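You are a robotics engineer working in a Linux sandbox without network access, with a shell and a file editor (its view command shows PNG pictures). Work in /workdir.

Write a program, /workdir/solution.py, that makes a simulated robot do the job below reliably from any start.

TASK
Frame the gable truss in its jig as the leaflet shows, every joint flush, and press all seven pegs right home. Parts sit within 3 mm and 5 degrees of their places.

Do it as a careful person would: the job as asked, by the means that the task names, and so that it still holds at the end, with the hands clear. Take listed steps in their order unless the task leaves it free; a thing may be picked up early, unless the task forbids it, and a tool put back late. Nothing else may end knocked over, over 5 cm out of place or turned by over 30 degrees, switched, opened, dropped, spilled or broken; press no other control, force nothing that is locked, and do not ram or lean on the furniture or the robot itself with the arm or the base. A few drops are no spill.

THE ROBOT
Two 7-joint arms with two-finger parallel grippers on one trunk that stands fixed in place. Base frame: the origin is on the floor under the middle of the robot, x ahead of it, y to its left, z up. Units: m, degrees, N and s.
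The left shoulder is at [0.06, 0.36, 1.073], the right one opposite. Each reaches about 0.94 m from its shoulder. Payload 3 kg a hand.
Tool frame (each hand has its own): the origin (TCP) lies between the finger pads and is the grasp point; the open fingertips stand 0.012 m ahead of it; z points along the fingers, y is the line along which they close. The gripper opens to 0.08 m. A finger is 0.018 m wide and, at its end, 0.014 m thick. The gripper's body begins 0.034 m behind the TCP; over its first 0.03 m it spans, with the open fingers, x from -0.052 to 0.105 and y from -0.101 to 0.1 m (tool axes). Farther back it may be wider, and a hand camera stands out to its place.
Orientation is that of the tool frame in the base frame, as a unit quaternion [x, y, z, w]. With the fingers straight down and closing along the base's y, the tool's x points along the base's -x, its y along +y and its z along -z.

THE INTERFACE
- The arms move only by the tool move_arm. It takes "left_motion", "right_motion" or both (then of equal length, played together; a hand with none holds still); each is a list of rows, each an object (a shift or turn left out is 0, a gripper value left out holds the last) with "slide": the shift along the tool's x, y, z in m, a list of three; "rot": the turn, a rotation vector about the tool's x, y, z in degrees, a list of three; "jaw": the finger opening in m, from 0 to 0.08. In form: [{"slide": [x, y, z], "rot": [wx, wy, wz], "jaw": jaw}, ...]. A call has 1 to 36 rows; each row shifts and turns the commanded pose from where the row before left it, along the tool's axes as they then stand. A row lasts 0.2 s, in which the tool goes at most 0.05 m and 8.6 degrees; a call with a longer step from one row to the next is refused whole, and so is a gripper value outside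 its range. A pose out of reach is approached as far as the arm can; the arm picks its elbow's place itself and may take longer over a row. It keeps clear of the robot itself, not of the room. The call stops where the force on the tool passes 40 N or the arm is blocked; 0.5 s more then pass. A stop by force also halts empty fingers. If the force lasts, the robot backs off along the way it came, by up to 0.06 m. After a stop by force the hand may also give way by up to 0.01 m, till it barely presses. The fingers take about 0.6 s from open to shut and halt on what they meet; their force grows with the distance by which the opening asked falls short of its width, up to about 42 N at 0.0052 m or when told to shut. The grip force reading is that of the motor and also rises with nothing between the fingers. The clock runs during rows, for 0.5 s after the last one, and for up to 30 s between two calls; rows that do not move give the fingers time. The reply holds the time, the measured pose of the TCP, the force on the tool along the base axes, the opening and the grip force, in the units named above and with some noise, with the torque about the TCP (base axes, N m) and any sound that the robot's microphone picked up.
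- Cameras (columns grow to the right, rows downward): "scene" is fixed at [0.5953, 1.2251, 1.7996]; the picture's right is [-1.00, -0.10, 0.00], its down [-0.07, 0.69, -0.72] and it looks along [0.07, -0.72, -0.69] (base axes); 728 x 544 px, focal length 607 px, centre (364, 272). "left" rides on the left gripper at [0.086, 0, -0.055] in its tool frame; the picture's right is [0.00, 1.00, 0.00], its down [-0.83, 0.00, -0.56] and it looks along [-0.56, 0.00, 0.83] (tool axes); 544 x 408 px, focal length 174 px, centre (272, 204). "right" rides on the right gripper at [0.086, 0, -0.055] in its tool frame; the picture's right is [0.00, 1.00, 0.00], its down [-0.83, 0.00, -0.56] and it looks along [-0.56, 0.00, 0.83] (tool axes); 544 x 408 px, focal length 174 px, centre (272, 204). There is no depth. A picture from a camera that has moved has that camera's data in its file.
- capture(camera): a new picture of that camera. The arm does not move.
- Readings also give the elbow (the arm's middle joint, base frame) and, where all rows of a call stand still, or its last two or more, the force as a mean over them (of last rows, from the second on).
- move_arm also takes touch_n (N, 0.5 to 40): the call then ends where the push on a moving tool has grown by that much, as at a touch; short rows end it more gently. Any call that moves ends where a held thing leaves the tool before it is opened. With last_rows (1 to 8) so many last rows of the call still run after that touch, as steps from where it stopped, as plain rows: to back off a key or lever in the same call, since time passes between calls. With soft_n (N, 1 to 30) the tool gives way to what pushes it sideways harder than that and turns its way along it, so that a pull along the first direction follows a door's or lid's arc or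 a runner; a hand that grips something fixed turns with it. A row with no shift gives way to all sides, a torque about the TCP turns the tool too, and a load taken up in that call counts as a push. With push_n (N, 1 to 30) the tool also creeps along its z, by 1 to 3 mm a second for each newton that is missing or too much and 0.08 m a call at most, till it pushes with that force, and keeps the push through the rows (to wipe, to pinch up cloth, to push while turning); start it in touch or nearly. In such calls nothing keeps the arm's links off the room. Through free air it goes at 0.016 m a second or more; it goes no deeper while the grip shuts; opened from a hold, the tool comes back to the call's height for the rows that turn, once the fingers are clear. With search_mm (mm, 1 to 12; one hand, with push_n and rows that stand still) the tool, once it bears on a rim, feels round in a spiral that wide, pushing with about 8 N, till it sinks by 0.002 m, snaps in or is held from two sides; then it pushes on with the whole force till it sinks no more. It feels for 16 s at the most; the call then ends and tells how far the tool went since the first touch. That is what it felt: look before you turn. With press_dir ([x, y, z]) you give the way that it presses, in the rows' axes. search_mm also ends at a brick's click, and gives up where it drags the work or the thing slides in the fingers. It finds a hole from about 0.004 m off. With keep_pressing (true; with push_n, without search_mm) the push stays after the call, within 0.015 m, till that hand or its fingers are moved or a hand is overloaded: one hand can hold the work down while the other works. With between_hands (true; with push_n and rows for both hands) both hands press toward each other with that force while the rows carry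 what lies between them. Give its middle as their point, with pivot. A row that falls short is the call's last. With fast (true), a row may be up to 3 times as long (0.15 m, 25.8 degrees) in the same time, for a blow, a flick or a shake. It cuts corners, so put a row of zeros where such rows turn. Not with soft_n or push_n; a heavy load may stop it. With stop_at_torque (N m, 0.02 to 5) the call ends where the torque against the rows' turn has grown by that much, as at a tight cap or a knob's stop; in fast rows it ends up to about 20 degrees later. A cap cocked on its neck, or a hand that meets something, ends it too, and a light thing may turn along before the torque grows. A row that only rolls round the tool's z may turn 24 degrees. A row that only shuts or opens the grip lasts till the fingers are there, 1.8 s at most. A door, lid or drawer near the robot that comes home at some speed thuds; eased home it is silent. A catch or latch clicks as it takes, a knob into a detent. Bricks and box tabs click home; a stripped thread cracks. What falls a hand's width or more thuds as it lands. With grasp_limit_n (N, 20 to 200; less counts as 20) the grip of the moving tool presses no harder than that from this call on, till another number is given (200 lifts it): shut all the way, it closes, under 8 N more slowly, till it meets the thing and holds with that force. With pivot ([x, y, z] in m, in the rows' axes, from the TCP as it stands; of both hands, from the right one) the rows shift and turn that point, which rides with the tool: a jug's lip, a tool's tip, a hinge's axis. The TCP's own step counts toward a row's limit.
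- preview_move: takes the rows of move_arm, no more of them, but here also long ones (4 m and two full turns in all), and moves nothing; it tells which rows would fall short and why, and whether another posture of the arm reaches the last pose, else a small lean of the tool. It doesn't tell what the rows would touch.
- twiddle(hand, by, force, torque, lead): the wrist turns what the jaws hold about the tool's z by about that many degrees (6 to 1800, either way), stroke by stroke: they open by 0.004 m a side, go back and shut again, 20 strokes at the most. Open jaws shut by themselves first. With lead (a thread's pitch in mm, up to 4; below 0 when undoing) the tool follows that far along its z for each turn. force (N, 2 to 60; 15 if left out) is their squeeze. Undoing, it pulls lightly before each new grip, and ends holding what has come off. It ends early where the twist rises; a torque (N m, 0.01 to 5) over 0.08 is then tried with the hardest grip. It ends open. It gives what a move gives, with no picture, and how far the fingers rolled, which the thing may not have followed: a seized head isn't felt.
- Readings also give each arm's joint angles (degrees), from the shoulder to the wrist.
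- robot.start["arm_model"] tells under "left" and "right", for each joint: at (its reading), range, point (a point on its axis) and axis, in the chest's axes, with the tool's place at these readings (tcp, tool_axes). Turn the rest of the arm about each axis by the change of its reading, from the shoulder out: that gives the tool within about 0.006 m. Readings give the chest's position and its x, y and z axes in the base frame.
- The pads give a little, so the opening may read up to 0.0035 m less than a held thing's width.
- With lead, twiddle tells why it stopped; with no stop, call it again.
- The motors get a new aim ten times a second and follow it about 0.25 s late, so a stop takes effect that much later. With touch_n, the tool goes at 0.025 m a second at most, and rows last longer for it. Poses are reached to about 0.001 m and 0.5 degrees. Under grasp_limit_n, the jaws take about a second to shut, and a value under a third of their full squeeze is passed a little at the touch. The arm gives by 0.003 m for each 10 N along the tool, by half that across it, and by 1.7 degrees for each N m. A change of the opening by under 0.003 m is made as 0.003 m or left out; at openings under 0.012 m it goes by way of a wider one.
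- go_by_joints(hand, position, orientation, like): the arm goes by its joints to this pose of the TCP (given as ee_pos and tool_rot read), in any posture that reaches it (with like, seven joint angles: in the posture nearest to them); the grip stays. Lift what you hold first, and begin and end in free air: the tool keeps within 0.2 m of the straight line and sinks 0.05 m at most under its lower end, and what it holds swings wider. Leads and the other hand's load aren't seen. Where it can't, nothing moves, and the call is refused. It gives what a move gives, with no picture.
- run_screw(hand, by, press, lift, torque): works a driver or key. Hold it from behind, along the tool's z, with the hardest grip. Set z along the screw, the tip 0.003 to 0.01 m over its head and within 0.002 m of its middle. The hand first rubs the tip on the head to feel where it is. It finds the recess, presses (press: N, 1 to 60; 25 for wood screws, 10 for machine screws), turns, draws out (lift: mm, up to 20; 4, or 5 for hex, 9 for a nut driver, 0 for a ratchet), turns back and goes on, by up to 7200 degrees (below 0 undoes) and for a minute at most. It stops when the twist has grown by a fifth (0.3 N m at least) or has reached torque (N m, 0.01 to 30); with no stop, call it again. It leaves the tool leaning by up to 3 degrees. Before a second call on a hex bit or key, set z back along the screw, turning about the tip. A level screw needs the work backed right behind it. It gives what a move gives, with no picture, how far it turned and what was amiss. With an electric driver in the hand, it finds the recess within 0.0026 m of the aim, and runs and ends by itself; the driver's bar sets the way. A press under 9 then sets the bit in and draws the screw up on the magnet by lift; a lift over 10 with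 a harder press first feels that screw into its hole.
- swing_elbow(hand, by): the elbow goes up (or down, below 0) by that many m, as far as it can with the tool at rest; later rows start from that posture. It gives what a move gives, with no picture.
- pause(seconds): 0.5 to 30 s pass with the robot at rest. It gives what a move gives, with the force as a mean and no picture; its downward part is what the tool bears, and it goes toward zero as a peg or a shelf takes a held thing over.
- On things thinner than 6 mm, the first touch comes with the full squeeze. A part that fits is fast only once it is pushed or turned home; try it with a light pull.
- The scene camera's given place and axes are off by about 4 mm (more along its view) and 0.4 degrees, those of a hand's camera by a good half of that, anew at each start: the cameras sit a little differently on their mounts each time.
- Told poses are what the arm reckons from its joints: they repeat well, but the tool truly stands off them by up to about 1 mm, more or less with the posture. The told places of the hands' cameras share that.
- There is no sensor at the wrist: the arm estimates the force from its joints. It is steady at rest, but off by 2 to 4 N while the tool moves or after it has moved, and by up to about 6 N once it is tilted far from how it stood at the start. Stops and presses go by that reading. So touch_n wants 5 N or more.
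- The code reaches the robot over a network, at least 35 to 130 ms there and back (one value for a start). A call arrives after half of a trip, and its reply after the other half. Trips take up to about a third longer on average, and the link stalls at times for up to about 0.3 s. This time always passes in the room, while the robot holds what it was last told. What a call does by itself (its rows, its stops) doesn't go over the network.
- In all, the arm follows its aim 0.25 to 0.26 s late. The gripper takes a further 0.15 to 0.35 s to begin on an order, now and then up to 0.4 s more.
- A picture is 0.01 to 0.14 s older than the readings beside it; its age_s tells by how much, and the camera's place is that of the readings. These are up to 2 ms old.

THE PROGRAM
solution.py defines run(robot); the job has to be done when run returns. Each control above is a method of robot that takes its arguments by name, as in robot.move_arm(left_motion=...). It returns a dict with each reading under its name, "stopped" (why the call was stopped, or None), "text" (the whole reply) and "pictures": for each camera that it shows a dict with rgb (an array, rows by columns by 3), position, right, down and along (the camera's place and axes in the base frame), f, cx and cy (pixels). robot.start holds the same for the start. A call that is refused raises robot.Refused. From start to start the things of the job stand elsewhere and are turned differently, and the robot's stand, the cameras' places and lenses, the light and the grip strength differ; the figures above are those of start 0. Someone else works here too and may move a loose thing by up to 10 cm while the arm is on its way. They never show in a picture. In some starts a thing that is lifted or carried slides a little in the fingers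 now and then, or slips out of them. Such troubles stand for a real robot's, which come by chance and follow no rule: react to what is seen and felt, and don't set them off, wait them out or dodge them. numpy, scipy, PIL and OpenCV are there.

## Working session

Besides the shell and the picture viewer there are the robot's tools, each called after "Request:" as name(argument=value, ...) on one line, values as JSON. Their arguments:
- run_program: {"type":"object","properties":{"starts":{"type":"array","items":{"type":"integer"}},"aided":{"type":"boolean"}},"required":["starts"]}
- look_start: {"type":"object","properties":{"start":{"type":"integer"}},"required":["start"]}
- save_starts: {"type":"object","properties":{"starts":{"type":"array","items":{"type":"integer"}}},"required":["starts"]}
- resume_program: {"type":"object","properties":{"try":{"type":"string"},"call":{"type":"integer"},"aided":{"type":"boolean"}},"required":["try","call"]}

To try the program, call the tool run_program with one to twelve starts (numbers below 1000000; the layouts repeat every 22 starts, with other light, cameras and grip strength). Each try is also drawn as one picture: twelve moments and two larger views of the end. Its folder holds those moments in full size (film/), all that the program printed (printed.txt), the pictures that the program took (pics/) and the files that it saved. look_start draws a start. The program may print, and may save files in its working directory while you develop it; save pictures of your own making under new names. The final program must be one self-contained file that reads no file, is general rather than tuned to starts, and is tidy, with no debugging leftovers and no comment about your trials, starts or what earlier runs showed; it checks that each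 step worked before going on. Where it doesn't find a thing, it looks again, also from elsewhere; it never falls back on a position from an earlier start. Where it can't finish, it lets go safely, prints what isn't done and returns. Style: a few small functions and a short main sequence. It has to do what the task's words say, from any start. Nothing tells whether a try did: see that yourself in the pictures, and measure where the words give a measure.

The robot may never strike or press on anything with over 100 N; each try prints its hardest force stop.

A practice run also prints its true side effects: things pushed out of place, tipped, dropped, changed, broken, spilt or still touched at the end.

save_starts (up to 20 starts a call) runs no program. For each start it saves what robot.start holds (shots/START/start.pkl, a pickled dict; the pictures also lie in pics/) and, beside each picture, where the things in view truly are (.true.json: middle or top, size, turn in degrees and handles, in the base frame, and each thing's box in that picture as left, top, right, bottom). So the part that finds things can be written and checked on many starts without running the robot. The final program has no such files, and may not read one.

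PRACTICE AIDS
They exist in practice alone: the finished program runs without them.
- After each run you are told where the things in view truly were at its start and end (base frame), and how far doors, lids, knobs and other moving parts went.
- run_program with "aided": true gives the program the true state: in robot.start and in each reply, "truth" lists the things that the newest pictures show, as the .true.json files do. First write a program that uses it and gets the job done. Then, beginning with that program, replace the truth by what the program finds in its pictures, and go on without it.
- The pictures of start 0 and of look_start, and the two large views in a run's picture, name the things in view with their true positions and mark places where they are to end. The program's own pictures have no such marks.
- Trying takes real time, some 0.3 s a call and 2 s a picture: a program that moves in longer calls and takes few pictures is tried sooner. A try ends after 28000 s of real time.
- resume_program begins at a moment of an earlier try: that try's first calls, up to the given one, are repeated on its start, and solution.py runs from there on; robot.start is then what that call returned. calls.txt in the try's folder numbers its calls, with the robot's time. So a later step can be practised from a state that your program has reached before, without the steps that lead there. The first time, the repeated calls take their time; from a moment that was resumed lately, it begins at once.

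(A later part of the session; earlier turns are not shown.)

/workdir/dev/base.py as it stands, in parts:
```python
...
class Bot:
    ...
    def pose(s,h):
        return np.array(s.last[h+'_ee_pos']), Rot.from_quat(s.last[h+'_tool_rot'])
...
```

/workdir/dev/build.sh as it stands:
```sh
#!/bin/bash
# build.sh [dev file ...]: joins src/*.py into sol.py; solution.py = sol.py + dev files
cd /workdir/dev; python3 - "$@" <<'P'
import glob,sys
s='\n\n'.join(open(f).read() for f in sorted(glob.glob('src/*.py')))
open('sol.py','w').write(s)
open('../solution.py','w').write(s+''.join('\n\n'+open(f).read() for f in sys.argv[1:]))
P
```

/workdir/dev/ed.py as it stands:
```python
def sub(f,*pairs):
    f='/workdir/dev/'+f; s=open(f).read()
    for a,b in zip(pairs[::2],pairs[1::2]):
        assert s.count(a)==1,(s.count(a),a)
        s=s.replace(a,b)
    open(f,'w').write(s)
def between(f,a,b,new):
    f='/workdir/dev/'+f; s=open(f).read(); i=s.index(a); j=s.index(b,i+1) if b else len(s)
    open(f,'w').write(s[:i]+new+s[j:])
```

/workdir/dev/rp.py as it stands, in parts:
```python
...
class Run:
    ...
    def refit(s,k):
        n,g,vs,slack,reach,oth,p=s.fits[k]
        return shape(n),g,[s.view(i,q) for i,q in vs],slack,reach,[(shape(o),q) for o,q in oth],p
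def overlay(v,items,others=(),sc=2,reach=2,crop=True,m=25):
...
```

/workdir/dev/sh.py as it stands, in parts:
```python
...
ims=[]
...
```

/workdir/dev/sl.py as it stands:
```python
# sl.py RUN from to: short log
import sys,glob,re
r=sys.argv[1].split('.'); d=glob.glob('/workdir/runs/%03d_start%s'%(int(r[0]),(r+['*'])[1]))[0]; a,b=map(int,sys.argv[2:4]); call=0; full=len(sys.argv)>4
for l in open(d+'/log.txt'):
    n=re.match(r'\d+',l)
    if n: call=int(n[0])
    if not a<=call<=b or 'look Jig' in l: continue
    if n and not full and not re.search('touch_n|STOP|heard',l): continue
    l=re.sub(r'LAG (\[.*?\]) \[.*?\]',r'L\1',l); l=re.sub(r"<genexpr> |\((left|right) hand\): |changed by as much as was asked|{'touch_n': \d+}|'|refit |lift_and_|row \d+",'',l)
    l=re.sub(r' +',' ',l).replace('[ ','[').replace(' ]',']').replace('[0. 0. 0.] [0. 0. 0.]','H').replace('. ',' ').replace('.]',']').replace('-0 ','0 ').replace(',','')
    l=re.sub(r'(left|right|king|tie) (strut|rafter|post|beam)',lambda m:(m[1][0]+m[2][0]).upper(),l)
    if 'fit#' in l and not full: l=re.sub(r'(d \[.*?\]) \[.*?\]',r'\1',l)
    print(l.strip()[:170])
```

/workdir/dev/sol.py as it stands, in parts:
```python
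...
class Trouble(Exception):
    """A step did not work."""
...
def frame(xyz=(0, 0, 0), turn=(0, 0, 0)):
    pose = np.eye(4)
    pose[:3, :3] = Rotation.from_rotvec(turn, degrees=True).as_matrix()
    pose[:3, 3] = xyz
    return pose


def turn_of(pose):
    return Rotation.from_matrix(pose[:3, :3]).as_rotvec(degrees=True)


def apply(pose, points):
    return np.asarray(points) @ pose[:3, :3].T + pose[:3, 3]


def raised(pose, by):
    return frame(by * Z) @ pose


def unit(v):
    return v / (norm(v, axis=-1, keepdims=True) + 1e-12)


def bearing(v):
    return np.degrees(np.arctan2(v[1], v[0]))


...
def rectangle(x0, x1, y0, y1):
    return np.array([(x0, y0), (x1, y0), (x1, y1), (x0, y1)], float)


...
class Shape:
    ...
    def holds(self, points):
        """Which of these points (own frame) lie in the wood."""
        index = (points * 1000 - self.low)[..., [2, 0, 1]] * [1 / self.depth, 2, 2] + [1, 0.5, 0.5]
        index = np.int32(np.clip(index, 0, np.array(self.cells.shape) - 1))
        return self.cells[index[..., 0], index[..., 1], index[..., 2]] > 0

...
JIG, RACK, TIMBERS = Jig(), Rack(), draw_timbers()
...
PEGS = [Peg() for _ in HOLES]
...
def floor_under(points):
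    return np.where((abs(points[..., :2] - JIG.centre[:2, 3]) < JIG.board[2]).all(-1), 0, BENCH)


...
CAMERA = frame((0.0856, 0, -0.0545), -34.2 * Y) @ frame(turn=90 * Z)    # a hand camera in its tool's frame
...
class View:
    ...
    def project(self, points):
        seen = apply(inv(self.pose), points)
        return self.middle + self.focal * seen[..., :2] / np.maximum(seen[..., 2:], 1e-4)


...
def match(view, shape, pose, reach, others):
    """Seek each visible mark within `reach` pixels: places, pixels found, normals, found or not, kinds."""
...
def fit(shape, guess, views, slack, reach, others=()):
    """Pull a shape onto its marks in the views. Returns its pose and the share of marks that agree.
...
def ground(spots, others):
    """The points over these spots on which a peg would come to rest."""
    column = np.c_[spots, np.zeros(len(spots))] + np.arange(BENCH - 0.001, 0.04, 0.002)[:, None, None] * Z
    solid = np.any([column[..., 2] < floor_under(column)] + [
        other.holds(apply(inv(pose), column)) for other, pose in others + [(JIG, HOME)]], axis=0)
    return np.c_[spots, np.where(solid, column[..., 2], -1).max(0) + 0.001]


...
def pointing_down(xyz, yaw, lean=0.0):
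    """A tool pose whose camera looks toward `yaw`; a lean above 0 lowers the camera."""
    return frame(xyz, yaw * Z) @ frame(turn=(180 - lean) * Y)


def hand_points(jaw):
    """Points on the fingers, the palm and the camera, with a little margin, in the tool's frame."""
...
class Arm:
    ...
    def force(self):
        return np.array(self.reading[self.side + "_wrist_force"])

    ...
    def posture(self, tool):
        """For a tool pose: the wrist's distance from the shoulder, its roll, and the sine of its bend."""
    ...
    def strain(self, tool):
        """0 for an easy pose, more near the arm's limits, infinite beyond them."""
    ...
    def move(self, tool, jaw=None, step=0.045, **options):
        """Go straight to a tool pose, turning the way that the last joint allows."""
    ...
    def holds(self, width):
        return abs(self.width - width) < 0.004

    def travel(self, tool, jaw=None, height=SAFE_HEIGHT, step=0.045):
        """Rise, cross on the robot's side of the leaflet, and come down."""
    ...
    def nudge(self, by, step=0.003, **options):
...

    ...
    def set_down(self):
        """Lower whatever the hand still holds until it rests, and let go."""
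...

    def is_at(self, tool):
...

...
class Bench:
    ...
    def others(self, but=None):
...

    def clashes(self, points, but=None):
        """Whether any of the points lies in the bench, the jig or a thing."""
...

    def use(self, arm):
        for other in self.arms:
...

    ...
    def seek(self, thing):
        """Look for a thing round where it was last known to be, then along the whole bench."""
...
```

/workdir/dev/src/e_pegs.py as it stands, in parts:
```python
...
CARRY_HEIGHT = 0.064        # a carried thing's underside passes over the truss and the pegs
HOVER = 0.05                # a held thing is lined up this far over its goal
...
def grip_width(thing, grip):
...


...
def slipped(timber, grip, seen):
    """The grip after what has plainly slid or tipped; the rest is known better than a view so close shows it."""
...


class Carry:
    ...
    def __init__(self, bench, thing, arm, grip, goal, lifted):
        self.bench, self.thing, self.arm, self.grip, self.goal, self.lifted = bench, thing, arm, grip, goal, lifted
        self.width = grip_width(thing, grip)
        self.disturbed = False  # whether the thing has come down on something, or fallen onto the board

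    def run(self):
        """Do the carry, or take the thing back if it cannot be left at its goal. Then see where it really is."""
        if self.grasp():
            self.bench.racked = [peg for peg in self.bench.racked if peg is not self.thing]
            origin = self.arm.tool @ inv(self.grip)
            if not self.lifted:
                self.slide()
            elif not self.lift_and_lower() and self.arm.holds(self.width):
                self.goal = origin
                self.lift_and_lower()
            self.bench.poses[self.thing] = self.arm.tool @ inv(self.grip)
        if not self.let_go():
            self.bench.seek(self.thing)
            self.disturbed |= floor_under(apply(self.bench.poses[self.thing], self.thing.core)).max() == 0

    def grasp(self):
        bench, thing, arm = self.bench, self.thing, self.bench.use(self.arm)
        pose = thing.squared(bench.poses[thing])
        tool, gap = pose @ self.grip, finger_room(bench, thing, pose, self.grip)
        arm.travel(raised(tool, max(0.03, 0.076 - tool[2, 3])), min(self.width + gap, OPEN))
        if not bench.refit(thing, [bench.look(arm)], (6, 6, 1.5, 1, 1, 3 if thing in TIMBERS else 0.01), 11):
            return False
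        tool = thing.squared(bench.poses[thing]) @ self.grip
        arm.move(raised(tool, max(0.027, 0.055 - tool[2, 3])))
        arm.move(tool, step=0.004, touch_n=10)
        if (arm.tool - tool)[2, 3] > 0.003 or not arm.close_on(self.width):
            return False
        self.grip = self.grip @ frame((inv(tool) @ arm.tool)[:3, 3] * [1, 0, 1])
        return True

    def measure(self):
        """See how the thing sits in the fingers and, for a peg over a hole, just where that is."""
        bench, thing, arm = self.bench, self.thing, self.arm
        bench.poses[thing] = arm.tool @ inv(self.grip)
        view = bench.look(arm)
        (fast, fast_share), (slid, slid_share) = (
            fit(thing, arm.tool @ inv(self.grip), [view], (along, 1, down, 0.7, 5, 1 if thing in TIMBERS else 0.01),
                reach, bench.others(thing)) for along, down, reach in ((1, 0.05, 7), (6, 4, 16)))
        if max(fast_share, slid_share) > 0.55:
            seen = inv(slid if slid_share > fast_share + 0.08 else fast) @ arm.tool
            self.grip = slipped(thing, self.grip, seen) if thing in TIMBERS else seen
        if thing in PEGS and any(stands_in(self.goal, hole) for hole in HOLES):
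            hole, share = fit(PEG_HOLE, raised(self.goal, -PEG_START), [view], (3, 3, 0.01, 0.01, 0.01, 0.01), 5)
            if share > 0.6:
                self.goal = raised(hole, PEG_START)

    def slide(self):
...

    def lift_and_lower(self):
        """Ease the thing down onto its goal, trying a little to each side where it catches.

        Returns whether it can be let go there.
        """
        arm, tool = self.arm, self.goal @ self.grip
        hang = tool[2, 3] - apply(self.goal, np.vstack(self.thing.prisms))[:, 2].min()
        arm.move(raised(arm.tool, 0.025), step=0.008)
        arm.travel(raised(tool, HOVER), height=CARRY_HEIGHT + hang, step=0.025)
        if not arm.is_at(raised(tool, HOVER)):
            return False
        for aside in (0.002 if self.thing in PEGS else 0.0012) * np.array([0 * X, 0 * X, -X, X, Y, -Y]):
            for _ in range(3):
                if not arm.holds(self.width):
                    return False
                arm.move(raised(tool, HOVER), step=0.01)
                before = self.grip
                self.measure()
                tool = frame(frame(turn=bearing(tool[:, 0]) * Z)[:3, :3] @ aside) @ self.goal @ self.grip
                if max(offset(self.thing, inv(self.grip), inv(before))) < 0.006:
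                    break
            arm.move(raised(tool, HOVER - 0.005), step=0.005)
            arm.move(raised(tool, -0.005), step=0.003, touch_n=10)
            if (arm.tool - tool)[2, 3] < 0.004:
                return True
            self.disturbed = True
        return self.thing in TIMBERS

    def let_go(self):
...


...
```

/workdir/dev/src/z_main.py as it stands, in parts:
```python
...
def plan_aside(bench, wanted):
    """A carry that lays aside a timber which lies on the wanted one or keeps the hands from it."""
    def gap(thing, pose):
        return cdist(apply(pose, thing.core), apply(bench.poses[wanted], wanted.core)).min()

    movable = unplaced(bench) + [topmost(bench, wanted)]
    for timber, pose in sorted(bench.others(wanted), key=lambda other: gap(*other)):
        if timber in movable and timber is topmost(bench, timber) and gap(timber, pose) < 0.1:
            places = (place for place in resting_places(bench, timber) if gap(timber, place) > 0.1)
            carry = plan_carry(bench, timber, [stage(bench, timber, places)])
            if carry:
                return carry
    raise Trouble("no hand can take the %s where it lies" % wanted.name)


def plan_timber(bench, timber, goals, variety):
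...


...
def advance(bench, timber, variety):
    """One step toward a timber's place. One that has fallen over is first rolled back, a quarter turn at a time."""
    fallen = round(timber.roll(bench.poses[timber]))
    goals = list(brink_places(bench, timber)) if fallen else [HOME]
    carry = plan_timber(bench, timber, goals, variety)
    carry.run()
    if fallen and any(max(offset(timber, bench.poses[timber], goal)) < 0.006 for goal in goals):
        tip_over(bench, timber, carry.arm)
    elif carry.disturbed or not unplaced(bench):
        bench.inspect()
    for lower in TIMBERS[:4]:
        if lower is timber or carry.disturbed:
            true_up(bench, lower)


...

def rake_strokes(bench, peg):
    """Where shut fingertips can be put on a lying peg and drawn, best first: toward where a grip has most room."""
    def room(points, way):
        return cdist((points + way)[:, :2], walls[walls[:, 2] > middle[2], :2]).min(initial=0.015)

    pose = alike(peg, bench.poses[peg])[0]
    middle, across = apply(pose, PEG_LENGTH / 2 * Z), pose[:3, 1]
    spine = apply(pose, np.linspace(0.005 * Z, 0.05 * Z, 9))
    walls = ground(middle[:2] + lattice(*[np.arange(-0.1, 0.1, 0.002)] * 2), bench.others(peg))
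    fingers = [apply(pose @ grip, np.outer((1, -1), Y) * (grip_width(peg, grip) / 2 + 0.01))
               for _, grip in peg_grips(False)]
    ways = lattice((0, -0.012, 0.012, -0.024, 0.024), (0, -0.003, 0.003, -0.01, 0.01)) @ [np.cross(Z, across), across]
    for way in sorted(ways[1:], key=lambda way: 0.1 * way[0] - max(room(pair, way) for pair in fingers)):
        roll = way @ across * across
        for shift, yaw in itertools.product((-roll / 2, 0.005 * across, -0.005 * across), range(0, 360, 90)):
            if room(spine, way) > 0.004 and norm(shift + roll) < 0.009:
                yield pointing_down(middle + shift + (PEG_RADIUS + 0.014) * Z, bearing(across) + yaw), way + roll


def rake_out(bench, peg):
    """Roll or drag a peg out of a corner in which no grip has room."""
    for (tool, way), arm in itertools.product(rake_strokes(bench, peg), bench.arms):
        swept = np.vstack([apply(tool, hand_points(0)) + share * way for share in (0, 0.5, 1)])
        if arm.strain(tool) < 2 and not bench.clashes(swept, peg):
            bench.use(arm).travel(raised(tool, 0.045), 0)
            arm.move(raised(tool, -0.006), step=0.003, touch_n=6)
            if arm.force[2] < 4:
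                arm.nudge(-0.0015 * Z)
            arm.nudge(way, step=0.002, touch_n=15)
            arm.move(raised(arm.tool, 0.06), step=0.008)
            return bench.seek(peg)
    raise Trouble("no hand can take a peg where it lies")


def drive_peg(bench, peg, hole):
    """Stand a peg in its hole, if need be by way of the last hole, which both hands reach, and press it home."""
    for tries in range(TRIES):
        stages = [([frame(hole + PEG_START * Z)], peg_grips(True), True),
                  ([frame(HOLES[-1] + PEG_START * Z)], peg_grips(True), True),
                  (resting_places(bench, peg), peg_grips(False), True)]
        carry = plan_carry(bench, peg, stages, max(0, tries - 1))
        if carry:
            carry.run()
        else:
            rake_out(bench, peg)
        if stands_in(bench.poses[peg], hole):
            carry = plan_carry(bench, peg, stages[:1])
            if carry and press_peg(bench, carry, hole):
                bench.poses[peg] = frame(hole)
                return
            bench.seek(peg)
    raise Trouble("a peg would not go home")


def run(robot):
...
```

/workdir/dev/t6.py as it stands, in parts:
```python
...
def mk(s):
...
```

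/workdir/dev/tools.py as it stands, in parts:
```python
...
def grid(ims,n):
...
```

```bash
cd /workdir/dev; python3 sl.py 31.49 456 486 f | cut -c1-150; python3 sl.py 31.49 487 545 | cut -c1-150
```

```text
456 r lower [-1.5 -261.5 125.2] w11.0 F [-0.3 -2.6 0.7]
fit#256 peg [457] 1.00 d [0.5 0 0] [-0.11 2.97 0] at [-0.5 -261.3 75.1] [-0.8 2.87 29.72]
fit#257 peg [457] 1.00 d [-0.7 -0.1 0.9] [-0.03 2.35 0] at [-1.4 -261.9 76.1] [-0.57 2.28 29.72]
fit#258 measure hole [457] 1.00 d [-0.4 -0.1 -0] [0 0 0] at [-0.7 -260.6 -0] [0 0 30]
458 r lower [-1.1 -260.7 120.1] w10.8 F [-0.5 -2.6 1.6]
459 r lower [-1.2 -261.4 70.4] w10.8 F [-0.8 -0.9 0.8]
460 r let_go [-1.2 -261.4 70.4] w17.6 F [-1.0 -1.0 0.9]
461 r let_go [-1.1 -261.8 104.5] w17.6 F [0.1 -1.1 -0.2]
fit#260 peg [462] 0.97 d [-1.7 0.2 -6.8] [0.07 -0.01 0.01] at [-1.9 -261.8 13.5] [0.09 0.1 29.74]
>> plan_carry (peg left [0 0 0] lean 0 y+1 [184.1 -14.5 25] [0 0 -15] True)
463 r travel [-141.7 -808.4 239.7] w80.1 F [-2.2 -0.7 0.5]
464 l travel [-5 -262.9 93.7] w28.4 F [-1.6 0.6 0.6]
fit#262 peg [465] 0.95 d [-1.2 0.5 0.2] [0.49 0.02 0] at [-2.8 -260.7 13.8] [0.52 0.02 -27.73]
466 l grasp [-2.3 -260.9 90.8] w28.4 F [-0.7 1.3 0.3]
467 l grasp [-2.2 -260.4 63.8] w28.4 F [-1.5 -0.1 1.1]
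468 l close_on [-2 -260.4 63.8] w11.0 F [-1.7 0.3 1.1]
469 l lower [-2.5 -260.2 89.2] w11.0 F [-1.5 0.9 0.7]
470 l travel [-2.7 -259.8 114.5] w11.0 F [-1.1 -0.1 0.0]
471 l travel [185.6 -15.5 125] w11.0 F [-0.9 -0.5 0.9]
472 l lower [184.6 -15.2 125.3] w11.0 F [-1.4 -0.9 1.2]
fit#264 peg [473] 0.82 d [0.9 0.1 0] [0.22 3 -0] at [185.1 -15 75] [0.3 3.05 -15.46]
fit#265 peg [473] 0.82 d [1.2 0.1 0.2] [0.14 3.73 -0] at [185.4 -15 75.2] [0.32 3.78 -15.46]
fit#266 measure hole [473] 1.00 d [-0.5 -1 0] [0 0 -0] at [183.4 -15.4 0] [0 0 -15]
474 l lower [182.6 -15.3 120.5] w11.0 F [-1.8 1.1 1.8]
475 l lower [182.9 -15.3 85.6] w11.0 F [-1.7 -0.8 1.1] STOP
476 l lower [183.2 -15.3 125] w11.0 F [-2.9 -2.1 0.8]
fit#268 peg [477] 0.68 d [0.5 0 0] [0.13 4.65 -0] at [184.2 -15.8 75.4] [0.94 4.58 -15.45]
fit#269 peg [477] 0.68 d [-0.5 0 0.7] [0.1 4.15 -0] at [183.3 -15.4 76.1] [0.84 4.09 -15.46]
fit#270 measure hole [477] 1.00 d [0.1 0.2 -0] [0 0 0] at [183.6 -15.2 -0] [0 0 -15]
478 l lower [183.7 -14.7 120.3] w11.0 F [-2.9 0.1 1.5]
479 l lower [182.9 -15 86.6] w11.0 F [-2.1 0.0 0.6] STOP
480 l lower [182.3 -14.8 124] w11.0 F [-2.4 -0.3 0.9]
fit#272 peg [481] 0.57 d [0.3 0 0] [0.11 6.31 -0] at [182.9 -15.1 73.7] [0.95 6.37 -15.44]
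fit#273 peg [481] 0.52 d [-2.1 0.1 1.3] [0.07 4.65 -0] at [180.6 -14.3 75] [0.69 4.72 -15.45]
fit#274 measure hole [481] 1.00 d [-0.2 -0.7 -0] [0 0 0] at [183.2 -15.8 -0] [0 0 -15]
482 l lower [183.7 -16.2 120.4] w11.0 F [-1.2 0.6 1.6]
483 l lower [184.1 -16.8 86.2] w11.0 F [-2.5 1.4 1.4] STOP
484 l lower [183.7 -16.4 124.1] w11.0 F [-2.0 -0.2 -0.6]
fit#276 peg [485] 0.55 d [0.4 -0.2 0] [0 0.43 -0] at [185.5 -16.8 74.4] [0.22 0.51 -15.48]
fit#277 peg [485] 1.00 d [6.2 -0.2 -1.7] [-0.25 -10.45 -0] at [191.2 -18.4 72.7] [-1.51 -10.27 -15.45]
fit#278 measure hole [485] 1.00 d [0.2 0.3 -0] [0 0 0] at [183.5 -15.6 -0] [0 0 -15]
486 l lower [174.5 -13.5 128.7] w11.0 F [-1.4 0.2 -0.6]
fit#280 peg [487] 1.00 d [-0.1 0.1 -0] [-0.1 0.4 -0] at [180.8 -15.3 75.7] [-0.05 0.55 -15]
fit#281 peg [487] 0.89 d [-1.6 0 0.8] [-0.13 2.91 0] at [179.4 -14.9 76.5] [0.25 3.05 -14.99]
fit#282 measure hole [487] 1.00 d [0.1 -0.1 -0] [0 0 0] at [183.6 -15.7 -0] [0 0 -15]
489 l lower [175.8 -13 86.7] w11.0 F [-2.0 0.6 1.5] STOP
fit#284 peg [491] 0.95 d [0.3 0 0] at [181.8 -15 75.2] [0.34 3.82 -15.52]
fit#285 peg [491] 0.95 d [-2.1 0 1.3] at [179.5 -14.3 76.5] [0.08 2.37 -15.52]
fit#286 measure hole [491] 1.00 d [0.2 0 -0] at [183.7 -15.8 -0] [0 0 -15]
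493 l lower [177 -15.7 87] w11.0 F [-2.8 0.8 0.7] STOP
fit#288 peg [495] 0.97 d [0.5 -0.1 0] at [183.3 -18.1 74.6] [0.13 0.94 -15.15]
fit#289 peg [495] 0.97 d [-1.7 0 1.1] at [181.2 -17.5 75.7] [-0.12 -0.41 -15.15]
fit#290 measure hole [495] 1.00 d [-0.5 0.4 -0] at [183.3 -15.2 -0] [0 0 -15]
497 l lower [176.1 -12 86.3] w11.0 F [-1.7 -0.1 0.7] STOP
fit#292 peg [502] 0.97 d [0.4 0.1 0] at [-2.5 -259.8 64.3] [0.25 1.53 -27.99]
fit#293 peg [502] 0.97 d [-1.9 0.1 1.1] at [-4.5 -258.7 65.4] [0.04 1.1 -27.99]
fit#294 measure hole [502] 0.33 d [-2.9 3.5 -0] at [-3.5 -255.4 -11.2] [0.25 0.18 -27.86]
504 l lower [-10.2 -256.2 86.8] w11.0 F [-2.7 0.1 0.4] STOP
fit#296 peg [506] 1.00 d [0.4 0.1 0] at [-2.3 -259.7 63.4] [0.57 2.17 -27.96]
fit#297 peg [506] 1.00 d [-2.1 0.1 1.1] at [-4.4 -258.5 64.5] [0.13 0.69 -27.97]
fit#298 measure hole [506] 0.29 d [-3.3 1.4 -0] at [-4.8 -257.2 -11.2] [0.25 0.18 -27.86]
508 l lower [-10 -256.2 86.9] w11.0 F [-2.1 -1.7 -0.4] STOP
fit#300 peg [510] 1.00 d [0.3 0 0] at [-1.6 -259.6 63.5] [-0.04 0.39 -27.93]
fit#301 peg [510] 1.00 d [-1.5 0.1 0.7] at [-3.1 -258.7 64.2] [-0.38 -0.78 -27.93]
fit#302 measure hole [510] 0.25 d [-3.9 1.3 -0] at [-5.4 -256.9 -11.2] [0.25 0.18 -27.86]
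512 l lower [-9.1 -258.6 87] w11.0 F [-1.4 0.3 0.4] STOP
fit#304 peg [514] 1.00 d [0.2 0 0] at [-0.5 -259.9 63.4] [0.21 1.55 -27.93]
fit#305 peg [514] 1.00 d [-2 0 0.8] at [-2.4 -258.8 64.1] [-0.23 -0.09 -27.93]
fit#306 measure hole [514] 0.25 d [-3.7 0.8 -0] at [-5.5 -257.5 -11.2] [0.25 0.18 -27.86]
516 l lower [-12.4 -255.1 87.1] w11.0 F [-2.6 -0.9 1.4] STOP
fit#308 peg [518] 0.95 d [0.3 0 0] at [-3.8 -259.2 63.6] [0.2 1.05 -27.88]
fit#309 peg [518] 0.95 d [-1.6 0 0.7] at [-5.5 -258.3 64.3] [-0.18 -0.28 -27.88]
fit#310 measure hole [518] 0.29 d [-3.6 2.2 -0] at [-4.7 -256.2 -11.2] [0.25 0.18 -27.86]
520 l lower [-11.8 -257.4 86.9] w11.0 F [-1.9 1.2 3.1] STOP
fit#312 peg [522] 1.00 d [0.3 0 0] at [-3.3 -261.7 64] [0.26 0.68 -28.24]
fit#313 peg [522] 1.00 d [-1.6 0 0.7] at [-5 -260.8 64.7] [-0.08 -0.54 -28.24]
fit#314 measure hole [522] 0.29 d [-2.8 0.7 -0] at [-4.7 -258 -11.2] [0.25 0.18 -27.86]
524 l lower [-10.8 -253.7 87] w11.0 F [-1.0 0.5 0.6] STOP
fit#316 peg [527] 0.35 d [-0.7 -1.4 -7.6] at [-3.4 -259.1 28.1] [0.33 0.11 -28.22]
>> search (peg [531 533 535 537] 0.91 [112 -313 6] [16.21 88.94 -16.21])
>> plan_carry (peg right [-7.5 0 -22.5] lean 90 y+1 [-140 -177.5 -6] [-69.28 69.28 69.28] True)
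fit#322 peg [540] 0.94 d [3 0 1.7] at [113.6 -313.6 -47] [16.82 89.35 -16.67]
542 r grasp [91.9 -304.9 13.5] w28.4 F [-3.0 -1.4 1.8]
```

```bash
cd /workdir/dev; cat sh.py; cat > t37.py <<'P'
# zoom on fits: raw and overlay
from rp import *
import sys
r=Run(sys.argv[1]); ims=[];raw=[]
for k in map(int,sys.argv[2:]):
    sh,g,vs,slack,reach,oth,p=r.refit(k); v=vs[0]
    c=v.project(apply(v.pose@inv(CAMERA),[0,0,0.02])); sc=4
    lo=np.int32((c-[30,62])*sc); hi=np.int32((c+[30,55])*sc)
    ims.append(overlay(v,[(sh,p)],oth,sc,crop=False)[lo[1]:hi[1],lo[0]:hi[0]]); raw.append(overlay(v,[],oth,sc,crop=False)[lo[1]:hi[1],lo[0]:hi[0]])
cv2.imwrite('/tmp/o.png',grid(raw+ims,len(ims)))
P
python3 t37.py 31.49 264 268 272 277 280 292
```

```text
import sys
from rp import *
r=Run(sys.argv[1]); crop=sys.argv[2]=='c'; ids=[int(a) for a in sys.argv[3:]] or sorted(r.files)
ims=[]
for i in ids:
    im=cv2.imread(r.files[i])
    if crop: im=cv2.resize(im[130:345,172:372],None,fx=2,fy=2,interpolation=cv2.INTER_CUBIC)
    else: im=cv2.resize(im,(544,408))
    cv2.putText(im,str(i),(3,14),0,.5,(255,255,255),2); cv2.putText(im,str(i),(3,14),0,.5,(0,0,0),1); ims.append(im)
cv2.imwrite('/tmp/o.png',grid(ims,4 if crop else 3))
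```

View /tmp/o.png

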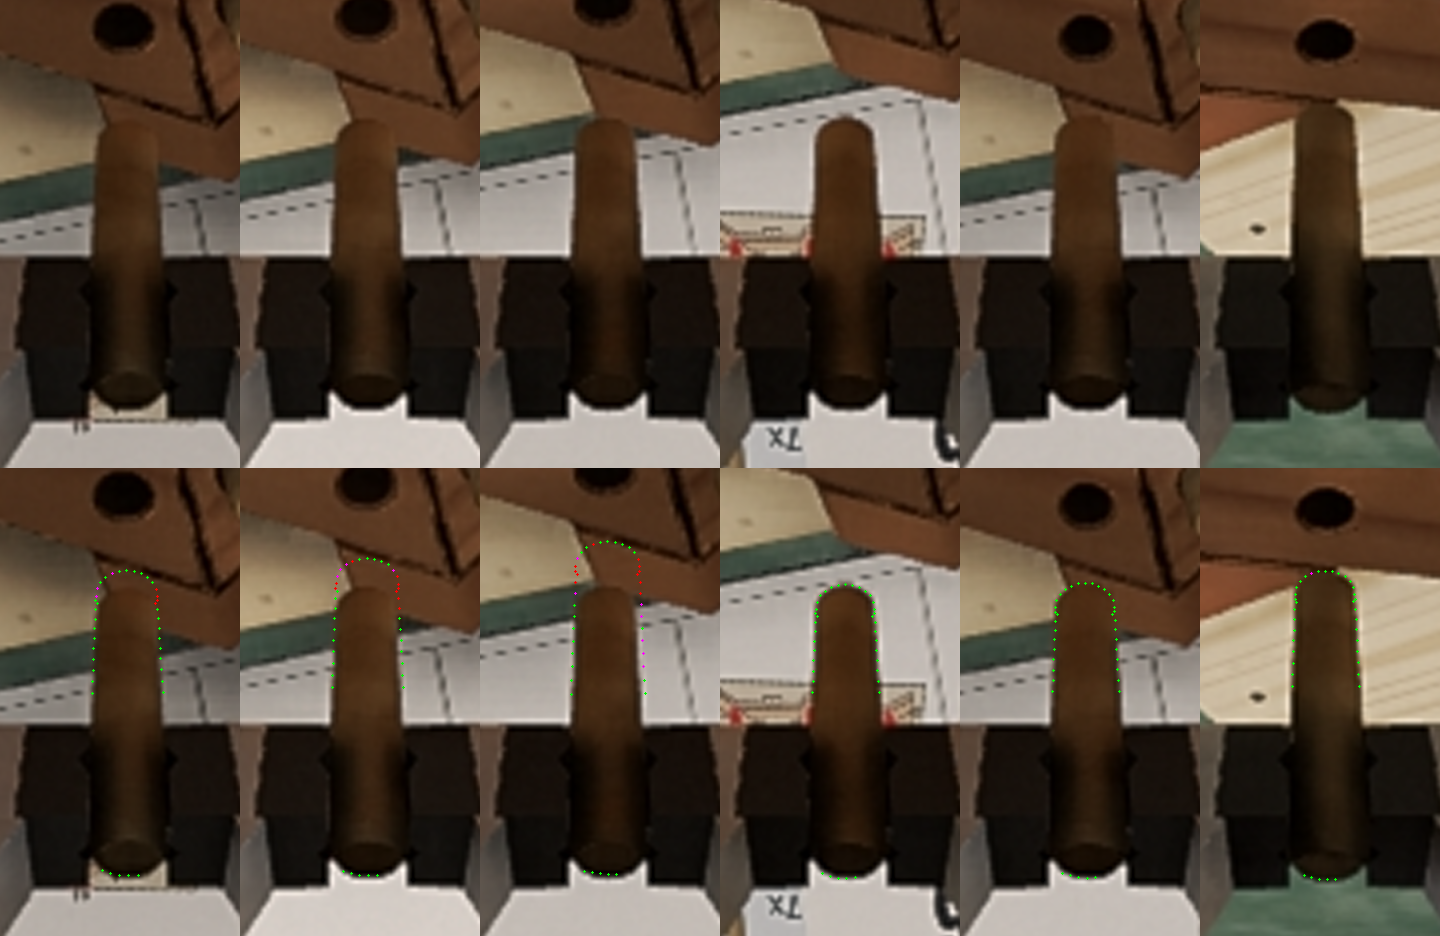

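```bash
cd /workdir/dev; cat > t38.py <<'P'
# replay in-hand measures with anchored hypotheses
from rp import *
import sys,re
np.set_printoptions(precision=1,suppress=True,linewidth=200)
def seqs(r):
    out=[];cur=None
    for l in open(r.dir+'/log.txt'):
        if 'close_on' in l: cur=[]; out.append(cur)
        m=re.match(r'\s+fit#(\d+) <(genexpr|listcomp)> ([a-z ]+) \[(\d+)\]',l)
        if m and cur is not None and not any(c[1]==m[4] for c in cur): cur.append((int(m[1]),m[4]))
    return [[k for k,_ in s] for s in out if s]
if __name__=='__main__':
  for n in sys.argv[2:]:
    r=Run(n)
    for s in seqs(r):
        rel=None; row=[]
        for k in s:
            sh,g,vs,slack,reach,oth,p=r.refit(k); v=vs[0]
            if (sh.name=='peg')!=(sys.argv[1]=='p'): break
            if rel is None: rel=inv(v.pose)@g
            g0=v.pose@rel; yaw=0.01 if sh.name=='peg' else 1; res=[]
            for al,dn,re_ in ((1,.05,2),(1,.05,7),(6,4,16)):
                q,share=fit(sh,g0,vs,(al,1,dn,.7,5,yaw),re_,oth); d=inv(g0@sh.centre)@q@sh.centre
                res.append((share,d[0,3]*1000,d[2,3]*1000,turn_of(d)[1]))
            row.append(res)
        if row:
            a=np.array(row); odd=len(s)>1 or np.ptp(a[0,:,3])>2 or a[0,0,0]<.9
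            if odd:
                for k,x in zip(s,a): print(n,sh.name,k,len(s),' | '.join('%.2f x%+.1f z%+.1f p%+.1f'%tuple(y) for y in x))
            else: print(n,r.files[v.id][-9:-4].strip('_')[0],'p%+.1f'%a[0,0,3],end='; ')
    print()
P
python3 t38.py p 31.49 31.42 31.45 31.48 31.59 31.44 | sed 's/; 31\.[0-9]* /; /g'
```

```text
31.49 r p-0.7; l p-0.7; peg 212 3 0.98 x+0.1 z+0.0 p-0.7 | 0.98 x+0.1 z+0.0 p-0.7 | 0.98 x+0.4 z+0.4 p+0.4
31.49 peg 216 3 1.00 x+0.1 z+0.0 p-0.8 | 1.00 x+0.1 z+0.0 p-0.8 | 1.00 x+0.4 z+0.4 p+0.3
31.49 peg 220 3 0.98 x+0.1 z+0.0 p-0.8 | 0.98 x+0.1 z+0.0 p-0.8 | 0.98 x+0.3 z+0.4 p+0.3
31.49 r p-1.3; l p+0.3; r p+0.8; peg 252 2 1.00 x+0.5 z+0.0 p-0.9 | 1.00 x+0.5 z+0.0 p-0.9 | 1.00 x+0.5 z+0.2 p-0.8
31.49 peg 256 2 1.00 x+0.7 z+0.0 p+1.6 | 1.00 x+0.7 z+0.0 p+1.6 | 1.00 x-0.1 z+0.9 p+1.5
31.49 peg 264 13 0.80 x+0.9 z+0.0 p+2.9 | 0.82 x+0.9 z+0.0 p+3.0 | 0.82 x+1.2 z+0.2 p+3.7
31.49 peg 268 13 0.95 x+0.9 z+0.0 p-2.1 | 0.95 x+0.9 z+0.0 p-2.1 | 0.62 x-1.2 z+1.6 p+5.7
31.49 peg 272 13 1.00 x+0.9 z+0.0 p-2.0 | 1.00 x+0.9 z+0.0 p-2.0 | 1.00 x+1.5 z-0.2 p-1.3
31.49 peg 276 13 1.00 x+0.9 z+0.0 p-1.8 | 1.00 x+0.9 z+0.0 p-1.8 | 1.00 x+1.5 z-0.1 p-1.1
31.49 peg 280 13 1.00 x+0.9 z+0.0 p-1.2 | 0.87 x+0.8 z+0.0 p+1.8 | 0.87 x+1.5 z-0.0 p+2.7
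31.49 peg 284 13 0.92 x+0.7 z+0.0 p+1.4 | 0.92 x+0.7 z+0.0 p+1.5 | 0.93 x+1.0 z+0.5 p+3.7
31.49 peg 288 13 0.87 x+0.6 z+0.0 p+1.8 | 0.87 x+0.6 z+0.0 p+1.9 | 0.97 x+0.4 z+1.0 p+2.6
31.49 peg 292 13 0.85 x+0.5 z+0.0 p+2.0 | 0.85 x+0.4 z+0.0 p+2.1 | 0.97 x+0.3 z+1.2 p+2.9
31.49 peg 296 13 0.82 x+0.6 z+0.0 p+3.4 | 0.85 x+0.6 z+0.0 p+3.5 | 0.97 x+0.1 z+1.4 p+4.1
31.49 peg 300 13 0.88 x+0.7 z+0.0 p+3.5 | 0.88 x+0.7 z+0.0 p+3.5 | 1.00 x+0.0 z+1.4 p+3.9
31.49 peg 304 13 0.88 x+0.6 z+0.0 p+4.1 | 0.88 x+0.6 z+0.0 p+4.1 | 1.00 x-0.3 z+1.5 p+4.4
31.49 peg 308 13 0.85 x+0.5 z+0.0 p+4.0 | 0.82 x+0.4 z+0.0 p+4.0 | 0.97 x-0.2 z+1.6 p+4.7
31.49 peg 312 13 0.88 x+0.5 z+0.0 p+4.1 | 0.88 x+0.4 z+0.0 p+4.0 | 1.00 x-0.2 z+1.7 p+4.8
31.49 r p+0.2; peg 331 1 0.98 x-0.3 z-0.0 p-0.2 | 0.98 x-0.3 z-0.0 p-0.2 | 0.98 x-2.5 z-0.4 p-3.9
31.49 peg 339 1 0.76 x+0.2 z+0.0 p-6.1 | 0.76 x+0.2 z+0.0 p-6.0 | 0.98 x+1.7 z+2.1 p+0.2
31.49 r p-1.1; 
31.42 r p-1.6; l p-1.0; peg 119 1 0.90 x+0.4 z+0.0 p-6.0 | 0.88 x+0.2 z+0.0 p-6.2 | 0.97 x+0.8 z+2.0 p-1.3
31.42 r p-1.3; l p-1.3; r p-0.6; l p-2.1; peg 159 2 1.00 x+1.0 z+0.0 p-0.6 | 1.00 x+1.0 z+0.0 p-0.6 | 1.00 x+0.2 z+0.6 p-1.0
31.42 peg 163 2 1.00 x+1.0 z+0.0 p+0.7 | 1.00 x+1.0 z+0.0 p+0.7 | 1.00 x-0.2 z+1.0 p+0.1
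31.42 peg 171 4 0.91 x+0.4 z+0.0 p+0.5 | 0.89 x+0.5 z+0.0 p+0.7 | 0.88 x+1.6 z-0.0 p+2.1
31.42 peg 175 4 0.85 x+0.6 z+0.0 p+0.5 | 0.90 x+0.7 z+0.0 p+1.8 | 0.90 x+1.1 z+0.4 p+2.7
31.42 peg 179 4 0.83 x+0.4 z+0.0 p+0.4 | 0.85 x+0.6 z+0.0 p+2.5 | 0.90 x+1.2 z+0.4 p+3.5
31.42 peg 183 4 0.83 x+0.4 z+0.0 p+2.1 | 0.83 x+0.4 z+0.0 p+2.1 | 0.83 x+0.7 z+0.8 p+5.6
31.42 r p-1.2; l p-0.2; r p-0.9; 
31.45 l p-0.3; l p-0.1; peg 139 1 0.71 x-0.2 z-0.0 p+0.2 | 0.71 x-0.2 z-0.0 p+0.2 | 0.97 x+2.6 z+2.7 p-0.8
31.45 l p+0.7; peg 155 1 0.56 x+0.3 z+0.0 p-1.4 | 0.83 x+0.2 z+0.0 p-6.8 | 1.00 x+3.7 z+2.6 p+2.4
31.45 l p-0.1; peg 171 3 1.00 x+0.6 z+0.0 p-1.5 | 1.00 x+0.6 z+0.0 p-1.5 | 1.00 x+1.8 z-0.5 p-0.5
31.45 peg 175 3 1.00 x+0.9 z+0.0 p+0.5 | 1.00 x+0.9 z+0.0 p+0.5 | 1.00 x+1.5 z-0.2 p+1.2
31.45 peg 179 3 1.00 x+0.9 z+0.0 p+1.7 | 1.00 x+0.9 z+0.0 p+1.7 | 1.00 x+1.2 z+0.1 p+2.2

31.48 peg 128 3 1.00 x+0.9 z+0.0 p-0.6 | 1.00 x+0.9 z+0.0 p-0.6 | 1.00 x+0.7 z+0.4 p-0.4
31.48 peg 132 3 1.00 x+1.1 z+0.0 p+1.0 | 1.00 x+1.1 z+0.0 p+1.0 | 1.00 x+0.1 z+1.0 p+0.7
31.48 peg 136 3 0.89 x+0.8 z+0.0 p+2.4 | 0.89 x+0.8 z+0.0 p+2.4 | 1.00 x-0.4 z+1.6 p+2.4
31.48 peg 144 1 1.00 x+0.7 z+0.0 p-2.7 | 1.00 x+0.7 z+0.0 p-2.7 | 1.00 x+3.5 z-1.5 p-0.6
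31.48 r p-1.5; peg 160 1 1.00 x-0.6 z-0.0 p-3.5 | 1.00 x-0.7 z-0.0 p-3.6 | 1.00 x+2.6 z-2.1 p-1.4
31.48 r p-1.7; l p-4.0; r p-1.1; r p-1.0; peg 200 1 0.90 x-0.1 z-0.0 p-2.2 | 0.90 x-0.2 z-0.0 p-2.2 | 0.79 x+0.7 z-0.3 p+4.1
31.48 r p-1.0; r p-0.7; 
31.59 peg 103 3 1.00 x+0.4 z+0.0 p-4.3 | 1.00 x+0.2 z+0.0 p-4.8 | 1.00 x+5.3 z+0.6 p+3.0
31.59 peg 107 3 1.00 x+0.3 z+0.0 p-4.5 | 1.00 x+0.3 z+0.0 p-4.5 | 1.00 x+5.1 z+0.6 p+3.0
31.59 peg 111 3 1.00 x+0.3 z+0.0 p-4.3 | 1.00 x+0.3 z+0.0 p-4.4 | 1.00 x+5.1 z+0.5 p+3.1
31.59 l p-2.0; peg 127 1 1.00 x+0.1 z-0.0 p-3.0 | 1.00 x+0.1 z-0.0 p-3.0 | 1.00 x+3.1 z-1.6 p-0.9
31.59 peg 135 1 0.76 x-0.2 z-0.0 p-0.5 | 0.76 x-0.2 z-0.0 p-0.5 | 0.76 x+0.2 z-0.2 p-0.2
31.59 peg 143 2 0.62 x-0.3 z-0.0 p+3.5 | 0.62 x-0.3 z-0.0 p+5.1 | 0.98 x-0.3 z-4.6 p+5.7
31.59 peg 147 2 0.56 x-0.2 z-0.0 p+2.7 | 0.60 x-0.6 z-0.0 p+8.5 | 0.98 x-0.9 z-4.3 p+5.5
31.59 peg 155 1 1.00 x+0.2 z-0.0 p-3.4 | 1.00 x+0.2 z-0.0 p-3.4 | 1.00 x+3.3 z-1.6 p-1.2
31.59 peg 163 1 0.77 x+0.8 z+0.0 p+1.2 | 0.74 x+0.8 z+0.0 p+1.2 | 0.73 x+1.6 z+0.0 p-0.6
31.59 peg 171 1 0.88 x-0.1 z-0.0 p+3.9 | 0.88 x-0.1 z-0.0 p+4.3 | 1.00 x-1.9 z-0.7 p+0.1
31.59 r p-1.8; 
31.44 r p-2.6; peg 115 1 0.86 x+0.8 z+0.0 p-1.3 | 0.86 x+0.8 z+0.0 p-1.3 | 1.00 x+1.0 z+1.0 p+0.0
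31.44 r p-2.0; peg 131 2 1.00 x+0.9 z+0.0 p-0.2 | 1.00 x+0.9 z+0.0 p-0.2 | 1.00 x+0.2 z+0.5 p-0.5
31.44 peg 135 2 1.00 x+0.9 z+0.0 p+0.7 | 1.00 x+0.9 z+0.0 p+0.7 | 1.00 x-0.0 z+0.6 p+0.2
31.44 r p-1.8; l p-1.1; r p-1.1; r p-2.3; peg 175 2 0.84 x+0.4 z+0.0 p-6.3 | 0.89 x+0.3 z+0.0 p-8.3 | 1.00 x+6.4 z+1.8 p+2.6
31.44 peg 179 2 0.77 x+0.3 z+0.0 p-6.1 | 0.89 x+0.3 z+0.0 p-8.1 | 1.00 x+6.2 z+1.9 p+2.6
31.44 peg 187 1 0.96 x+0.0 z-0.0 p-0.9 | 0.96 x+0.0 z-0.0 p-0.9 | 1.00 x+3.7 z-0.7 p+2.8
31.44 r p-1.7; 
```

```bash
cd /workdir/dev; python3 - <<'P'
from ed import *
f='src/e_pegs.py'
between(f,'    def run(self):','    def grasp(self):','''    def run(self):
        """Do the carry, or take the thing back if it cannot be left at its goal. Then see where it really is."""
        if self.grasp():
            self.bench.racked = [peg for peg in self.bench.racked if peg is not self.thing]
            origin = self.arm.tool @ inv(self.grip)
            if not self.lifted:
                self.slide()
            elif not self.bring(self.goal) and not self.bring(origin):
                self.arm.set_down()
            self.bench.poses[self.thing] = self.arm.tool @ inv(self.grip)
        if not self.let_go():
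            self.bench.seek(self.thing)
            self.disturbed |= floor_under(apply(self.bench.poses[self.thing], self.thing.core)).max() == 0

''')
sub(f,'''        self.grip = self.grip @ frame((inv(tool) @ arm.tool)[:3, 3] * [1, 0, 1])
''','''        self.grip = self.taken = self.grip @ frame((inv(tool) @ arm.tool)[:3, 3] * [1, 0, 1])
''','''        self.width = grip_width(thing, grip)
''','''        self.width = grip_width(thing, grip)
        self.taken = grip       # the grip before anything has slid in it
''')
between(f,'        (fast, fast_share), (slid, slid_share) = (','        if thing in PEGS and any(','''        turning = 1 if thing in TIMBERS else 0.01
        fast, loose = ((along, 1, down, 0.7, 5, turning) for along, down in ((1, 0.05), (6, 4)))
        fits = [fit(thing, arm.tool @ inv(grip), [view], slack, reach, bench.others(thing))
                for grip, slack, reach in ((self.taken, fast, 7), (self.taken, loose, 16), (self.grip, loose, 16))]
        pose, share = fits[np.argmax([share - 0.08 * rank for rank, (_, share) in enumerate(fits)])]
        if share > 0.55:
            seen = inv(pose) @ arm.tool
            self.grip = slipped(thing, self.taken, seen) if thing in TIMBERS else seen
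''')
between(f,'    def lift_and_lower(self):','        for aside in (0.002','''    def bring(self, goal):
        """Lift the thing over to a goal and lower it. Returns whether it can be let go there."""
        arm, tool, self.goal = self.arm, goal @ self.grip, goal
        hang = tool[2, 3] - apply(goal, np.vstack(self.thing.prisms))[:, 2].min()
        if arm.holds(self.width):
            arm.move(raised(arm.tool, 0.025), step=0.008)
        if arm.holds(self.width):
            arm.travel(raised(tool, HOVER), height=CARRY_HEIGHT + hang, step=0.025)
        return arm.is_at(raised(tool, HOVER)) and self.lower()

    def lower(self):
        """Line the thing up and ease it down onto its goal, trying a little to each side where it catches."""
        arm, tool = self.arm, self.goal @ self.grip
''')
f='src/z_main.py'
sub(f,'''    raise Trouble("no hand can take the %s where it lies" % wanted.name)
''','''    return None
''','''    """A carry that lays aside a timber which lies on the wanted one or keeps the hands from it."""''',
'''    """A carry that lays aside a timber which lies on the wanted one or keeps the hands from it, or None."""''',
'''    carry = plan_timber(bench, timber, goals, variety)
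    carry.run()
''','''    carry = plan_timber(bench, timber, goals, variety)
    if not carry:
        return rake_out(bench, timber, timber_strokes(bench, timber))
    carry.run()
''','''            rake_out(bench, peg)
''','''            rake_out(bench, peg, peg_strokes(bench, peg))
''')
s=open(f).read(); i=s.index('def rake_strokes'); j=s.index('def drive_peg'); rake=s[i:j]; open(f,'w').write(s[:i]+s[j:])
k=rake.index('def rake_out')
new='''# ---------------------------------------------------------------- raking

def timber_strokes(bench, timber):
    """Where shut fingertips can be put on a timber and drawn toward the robot, the least leaning hand first."""
    shoulders = np.array([apply(arm.base, arm.shoulder)[:2] for arm in bench.arms])
    spots = np.unique(apply(bench.poses[timber], timber.core)[:, :2].round(2), axis=0)
    tops = np.min([ground(spots + corner, bench.others()) for corner in rectangle(*[-0.008, 0.008] * 2)], axis=0)
    tops = np.c_[spots, tops[:, 2]][tops[:, 2] > tops[:, 2].max() - 0.005]
    for lean, top in itertools.product(range(0, 46, 5), tops[cdist(tops[:, :2], shoulders).min(1).argsort()]):
        way = 0.05 * unit(np.r_[min(shoulders - top[:2], key=norm), 0])
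        for spin in range(0, 360, 90):
            tool = pointing_down(top + 0.015 * Z, bearing(-way), lean) @ frame(turn=spin * Z)
            if not bench.clashes(apply(raised(tool, 0.008), hand_points(0))):
                yield tool, way


'''+rake[:k].replace('rake_strokes','peg_strokes')+'''def rake_out(bench, thing, strokes):
    """Roll or drag a thing from where no grip reaches it, by the first stroke that a hand can make."""
    for (tool, way), arm in ((stroke, arm) for stroke in strokes for arm in bench.arms):
        swept = np.vstack([apply(tool, hand_points(0)) + share * way for share in (0, 0.5, 1)])
        if arm.strain(tool) < 3 and not bench.clashes(swept, thing):
            bench.use(arm).travel(raised(tool, 0.045), 0)
            arm.move(raised(tool, -0.006), step=0.003, touch_n=6)
            if arm.force[2] < 4:
                arm.nudge(-0.0015 * Z)
            arm.nudge(way, step=0.002, touch_n=15)
            arm.move(raised(arm.tool, 0.06), step=0.008)
            return bench.seek(thing)
    raise Trouble("no hand can take the %s where it lies" % thing.name)
'''
open('src/f_rake.py','w').write(new.replace('((stroke, arm) for stroke in strokes for arm in bench.arms)','((move, arm) for move in strokes for arm in bench.arms)'))
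P
cat mkres.py; cat res.py | cut -c1-200 | head -40; sed -n 75,82p ../runs/031_start47/calls.txt | cut -c1-150
```

```text
# mkres.py run call : writes res.py that restores the program's state at that call
import sys,pickle,glob,base64
a=sys.argv[1].split('.'); d=glob.glob('/workdir/runs/%03d_start%s'%(int(a[0]),(a+['*'])[1]))[0]; n=int(sys.argv[2])
S=pickle.load(open(d+'/fits.pkl','rb'))[3]; k=max(i for i in S if i<=n); print(d,k); last={}
for i in sorted(S):
    if i<=n: last.update(S[i][1])
open('res.py','w').write(f'''import base64 as _b64
_STATE=_pk.loads(_b64.b64decode({base64.b64encode(pickle.dumps(S[k]+(last,)))!r}))
def measure_bench(bench):
    _N[0]={n}
    for a,d in zip(bench.arms,_STATE[0]): a.__dict__.update(d)
    if 'left_ee_pos' not in bench.robot.start:
        for a in bench.arms: a.send([{{}}])
    bench.poses={{_ALL[n]:p for n,p in _STATE[1].items()}}; bench.racked=[_ALL[n] for n in _STATE[2]]
    for t in TIMBERS:
        if t not in bench.poses: bench.poses[t]=_STATE[3][_ALL.index(t)]; bench.seek(t)
_dp=drive_peg
def drive_peg(b,p,h):
    if p not in b.poses: b.seek(p)
    if norm(b.poses[p]-frame(h))>1e-6: _dp(b,p,h)
''')
import base64 as _b64
_STATE=_pk.loads(_b64.b64decode(b'gASVyRAAAAAAAAAoXZQofZQojARiYXNllIwWbnVtcHkuX2NvcmUubXVsdGlhcnJheZSMDF9yZWNvbnN0cnVjdJSTlIwFbnVtcHmUjAduZGFycmF5lJOUSwCFlEMBYpSHlFKUKEsBSwRLBIaUaAaMBWR0eXBllJOUjAJmOJ
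def measure_bench(bench):
    _N[0]=212
    for a,d in zip(bench.arms,_STATE[0]): a.__dict__.update(d)
    if 'left_ee_pos' not in bench.robot.start:
        for a in bench.arms: a.send([{}])
    bench.poses={_ALL[n]:p for n,p in _STATE[1].items()}; bench.racked=[_ALL[n] for n in _STATE[2]]
    for t in TIMBERS:
        if t not in bench.poses: bench.poses[t]=_STATE[3][_ALL.index(t)]; bench.seek(t)
_dp=drive_peg
def drive_peg(b,p,h):
    if p not in b.poses: b.seek(p)
    if norm(b.poses[p]-frame(h))>1e-6: _dp(b,p,h)
75 167.6 s capture
76 169.2 s move_arm
77 169.4 s capture
78 171.0 s move_arm
79 171.1 s capture
80 181.1 s move_arm
81 182.9 s move_arm
82 184.1 s move_arm
```

```bash
cd /workdir/dev; ./build.sh; cat > t39.py <<'P'
from rp import *
import t6,sys,time
def state(n,call):
    r=Run(n); S=r.snap; k=max(i for i in S if i<=call); b,J,th=t6.mk(int(n.split('.')[1])%22); ALL=TIMBERS+PEGS+[RACK]
    for a,d in zip(b.arms,S[k][0]): a.__dict__.update(d)
    b.poses={ALL[i]:p for i,p in S[k][1].items()}; b.racked=[ALL[i] for i in S[k][2]]; return b
if __name__=='__main__':
  b=state('31.47',98); t=TIMBERS[1]; p0=b.poses[t]
  for d in (0,0.02,0.04,0.06,0.08):
    b.poses[t]=frame((d*.75,d*.66,0))@p0; t0=time.time()
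    for tool,way in timber_strokes(b,t):
        if b.arms[0].strain(tool)<3: print(d,tool[:3,3]*1000,turn_of(tool),np.degrees(np.arccos(-tool[2,2])),way*1000,b.arms[0].posture(tool),b.arms[0].strain(tool)); break
    print(time.time()-t0)
P
python3 t39.py
```

```text
0 [ 40. 580.  41.] [-58. 150.  10.] 20.000000000000068 [-37. -34.   0.] (np.float64(0.7005606901061476), np.float64(0.0), np.float64(0.5977560089233795)) 0.7745012188755946
0.457413911819458
0.02 [-10. 640.  39.] [-65. 148.  12.] 20.000000000000068 [-34. -37.   0.] (np.float64(0.708042895565368), np.float64(0.0), np.float64(0.633805267969123)) 2.2607366693248574
0.47853732109069824
1.1780226230621338
1.2278072834014893
1.201923131942749
```

```bash
cd /workdir/dev; cat > t40.py <<'P'
from t39 import *
b=state('31.47',98); a=b.arms[0]; sh=apply(a.base,a.shoulder); print(sh*1000,a.roll_range,a.shoulder*1000)
for lean in range(0,60,5):
    for d in np.arange(.95,.7,-.002):
        tool=pointing_down((sh[0]+d*.75,sh[1]+d*.66,.041),41.3,lean)
        if a.posture(tool)[0]<.708: print(lean,'%.3f'%d,np.round(a.posture(tool),2).tolist(),round(a.strain(tool),1)); break
t=TIMBERS[1]; print(cdist(apply(b.poses[t],t.core)[:,:2],[sh[:2]]).min())
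P
python3 t40.py
```

```text
[-583.    9.  319.] [-209.  119.] [  60.  360. 1073.]
0 0.792 [0.71, -0.05, 0.89] 2.0
5 0.808 [0.71, -0.05, 0.83] 1.8
10 0.824 [0.71, -0.05, 0.77] 1.8
15 0.840 [0.71, -0.05, 0.71] 2.2
20 0.852 [0.71, -0.06, 0.63] 2.0
25 0.864 [0.71, -0.06, 0.55] 2.1
30 0.872 [0.71, -0.07, 0.44] 2.4
35 0.880 [0.71, -0.07, 0.34] 3.7
40 0.886 [0.71, -0.08, 0.24] 5.3
45 0.890 [0.71, -0.1, 0.13] 7.4
50 0.890 [0.71, -0.12, 0.01] 9.4
55 0.888 [0.71, -0.15, -0.11] 11.8
0.8146300025253206
```

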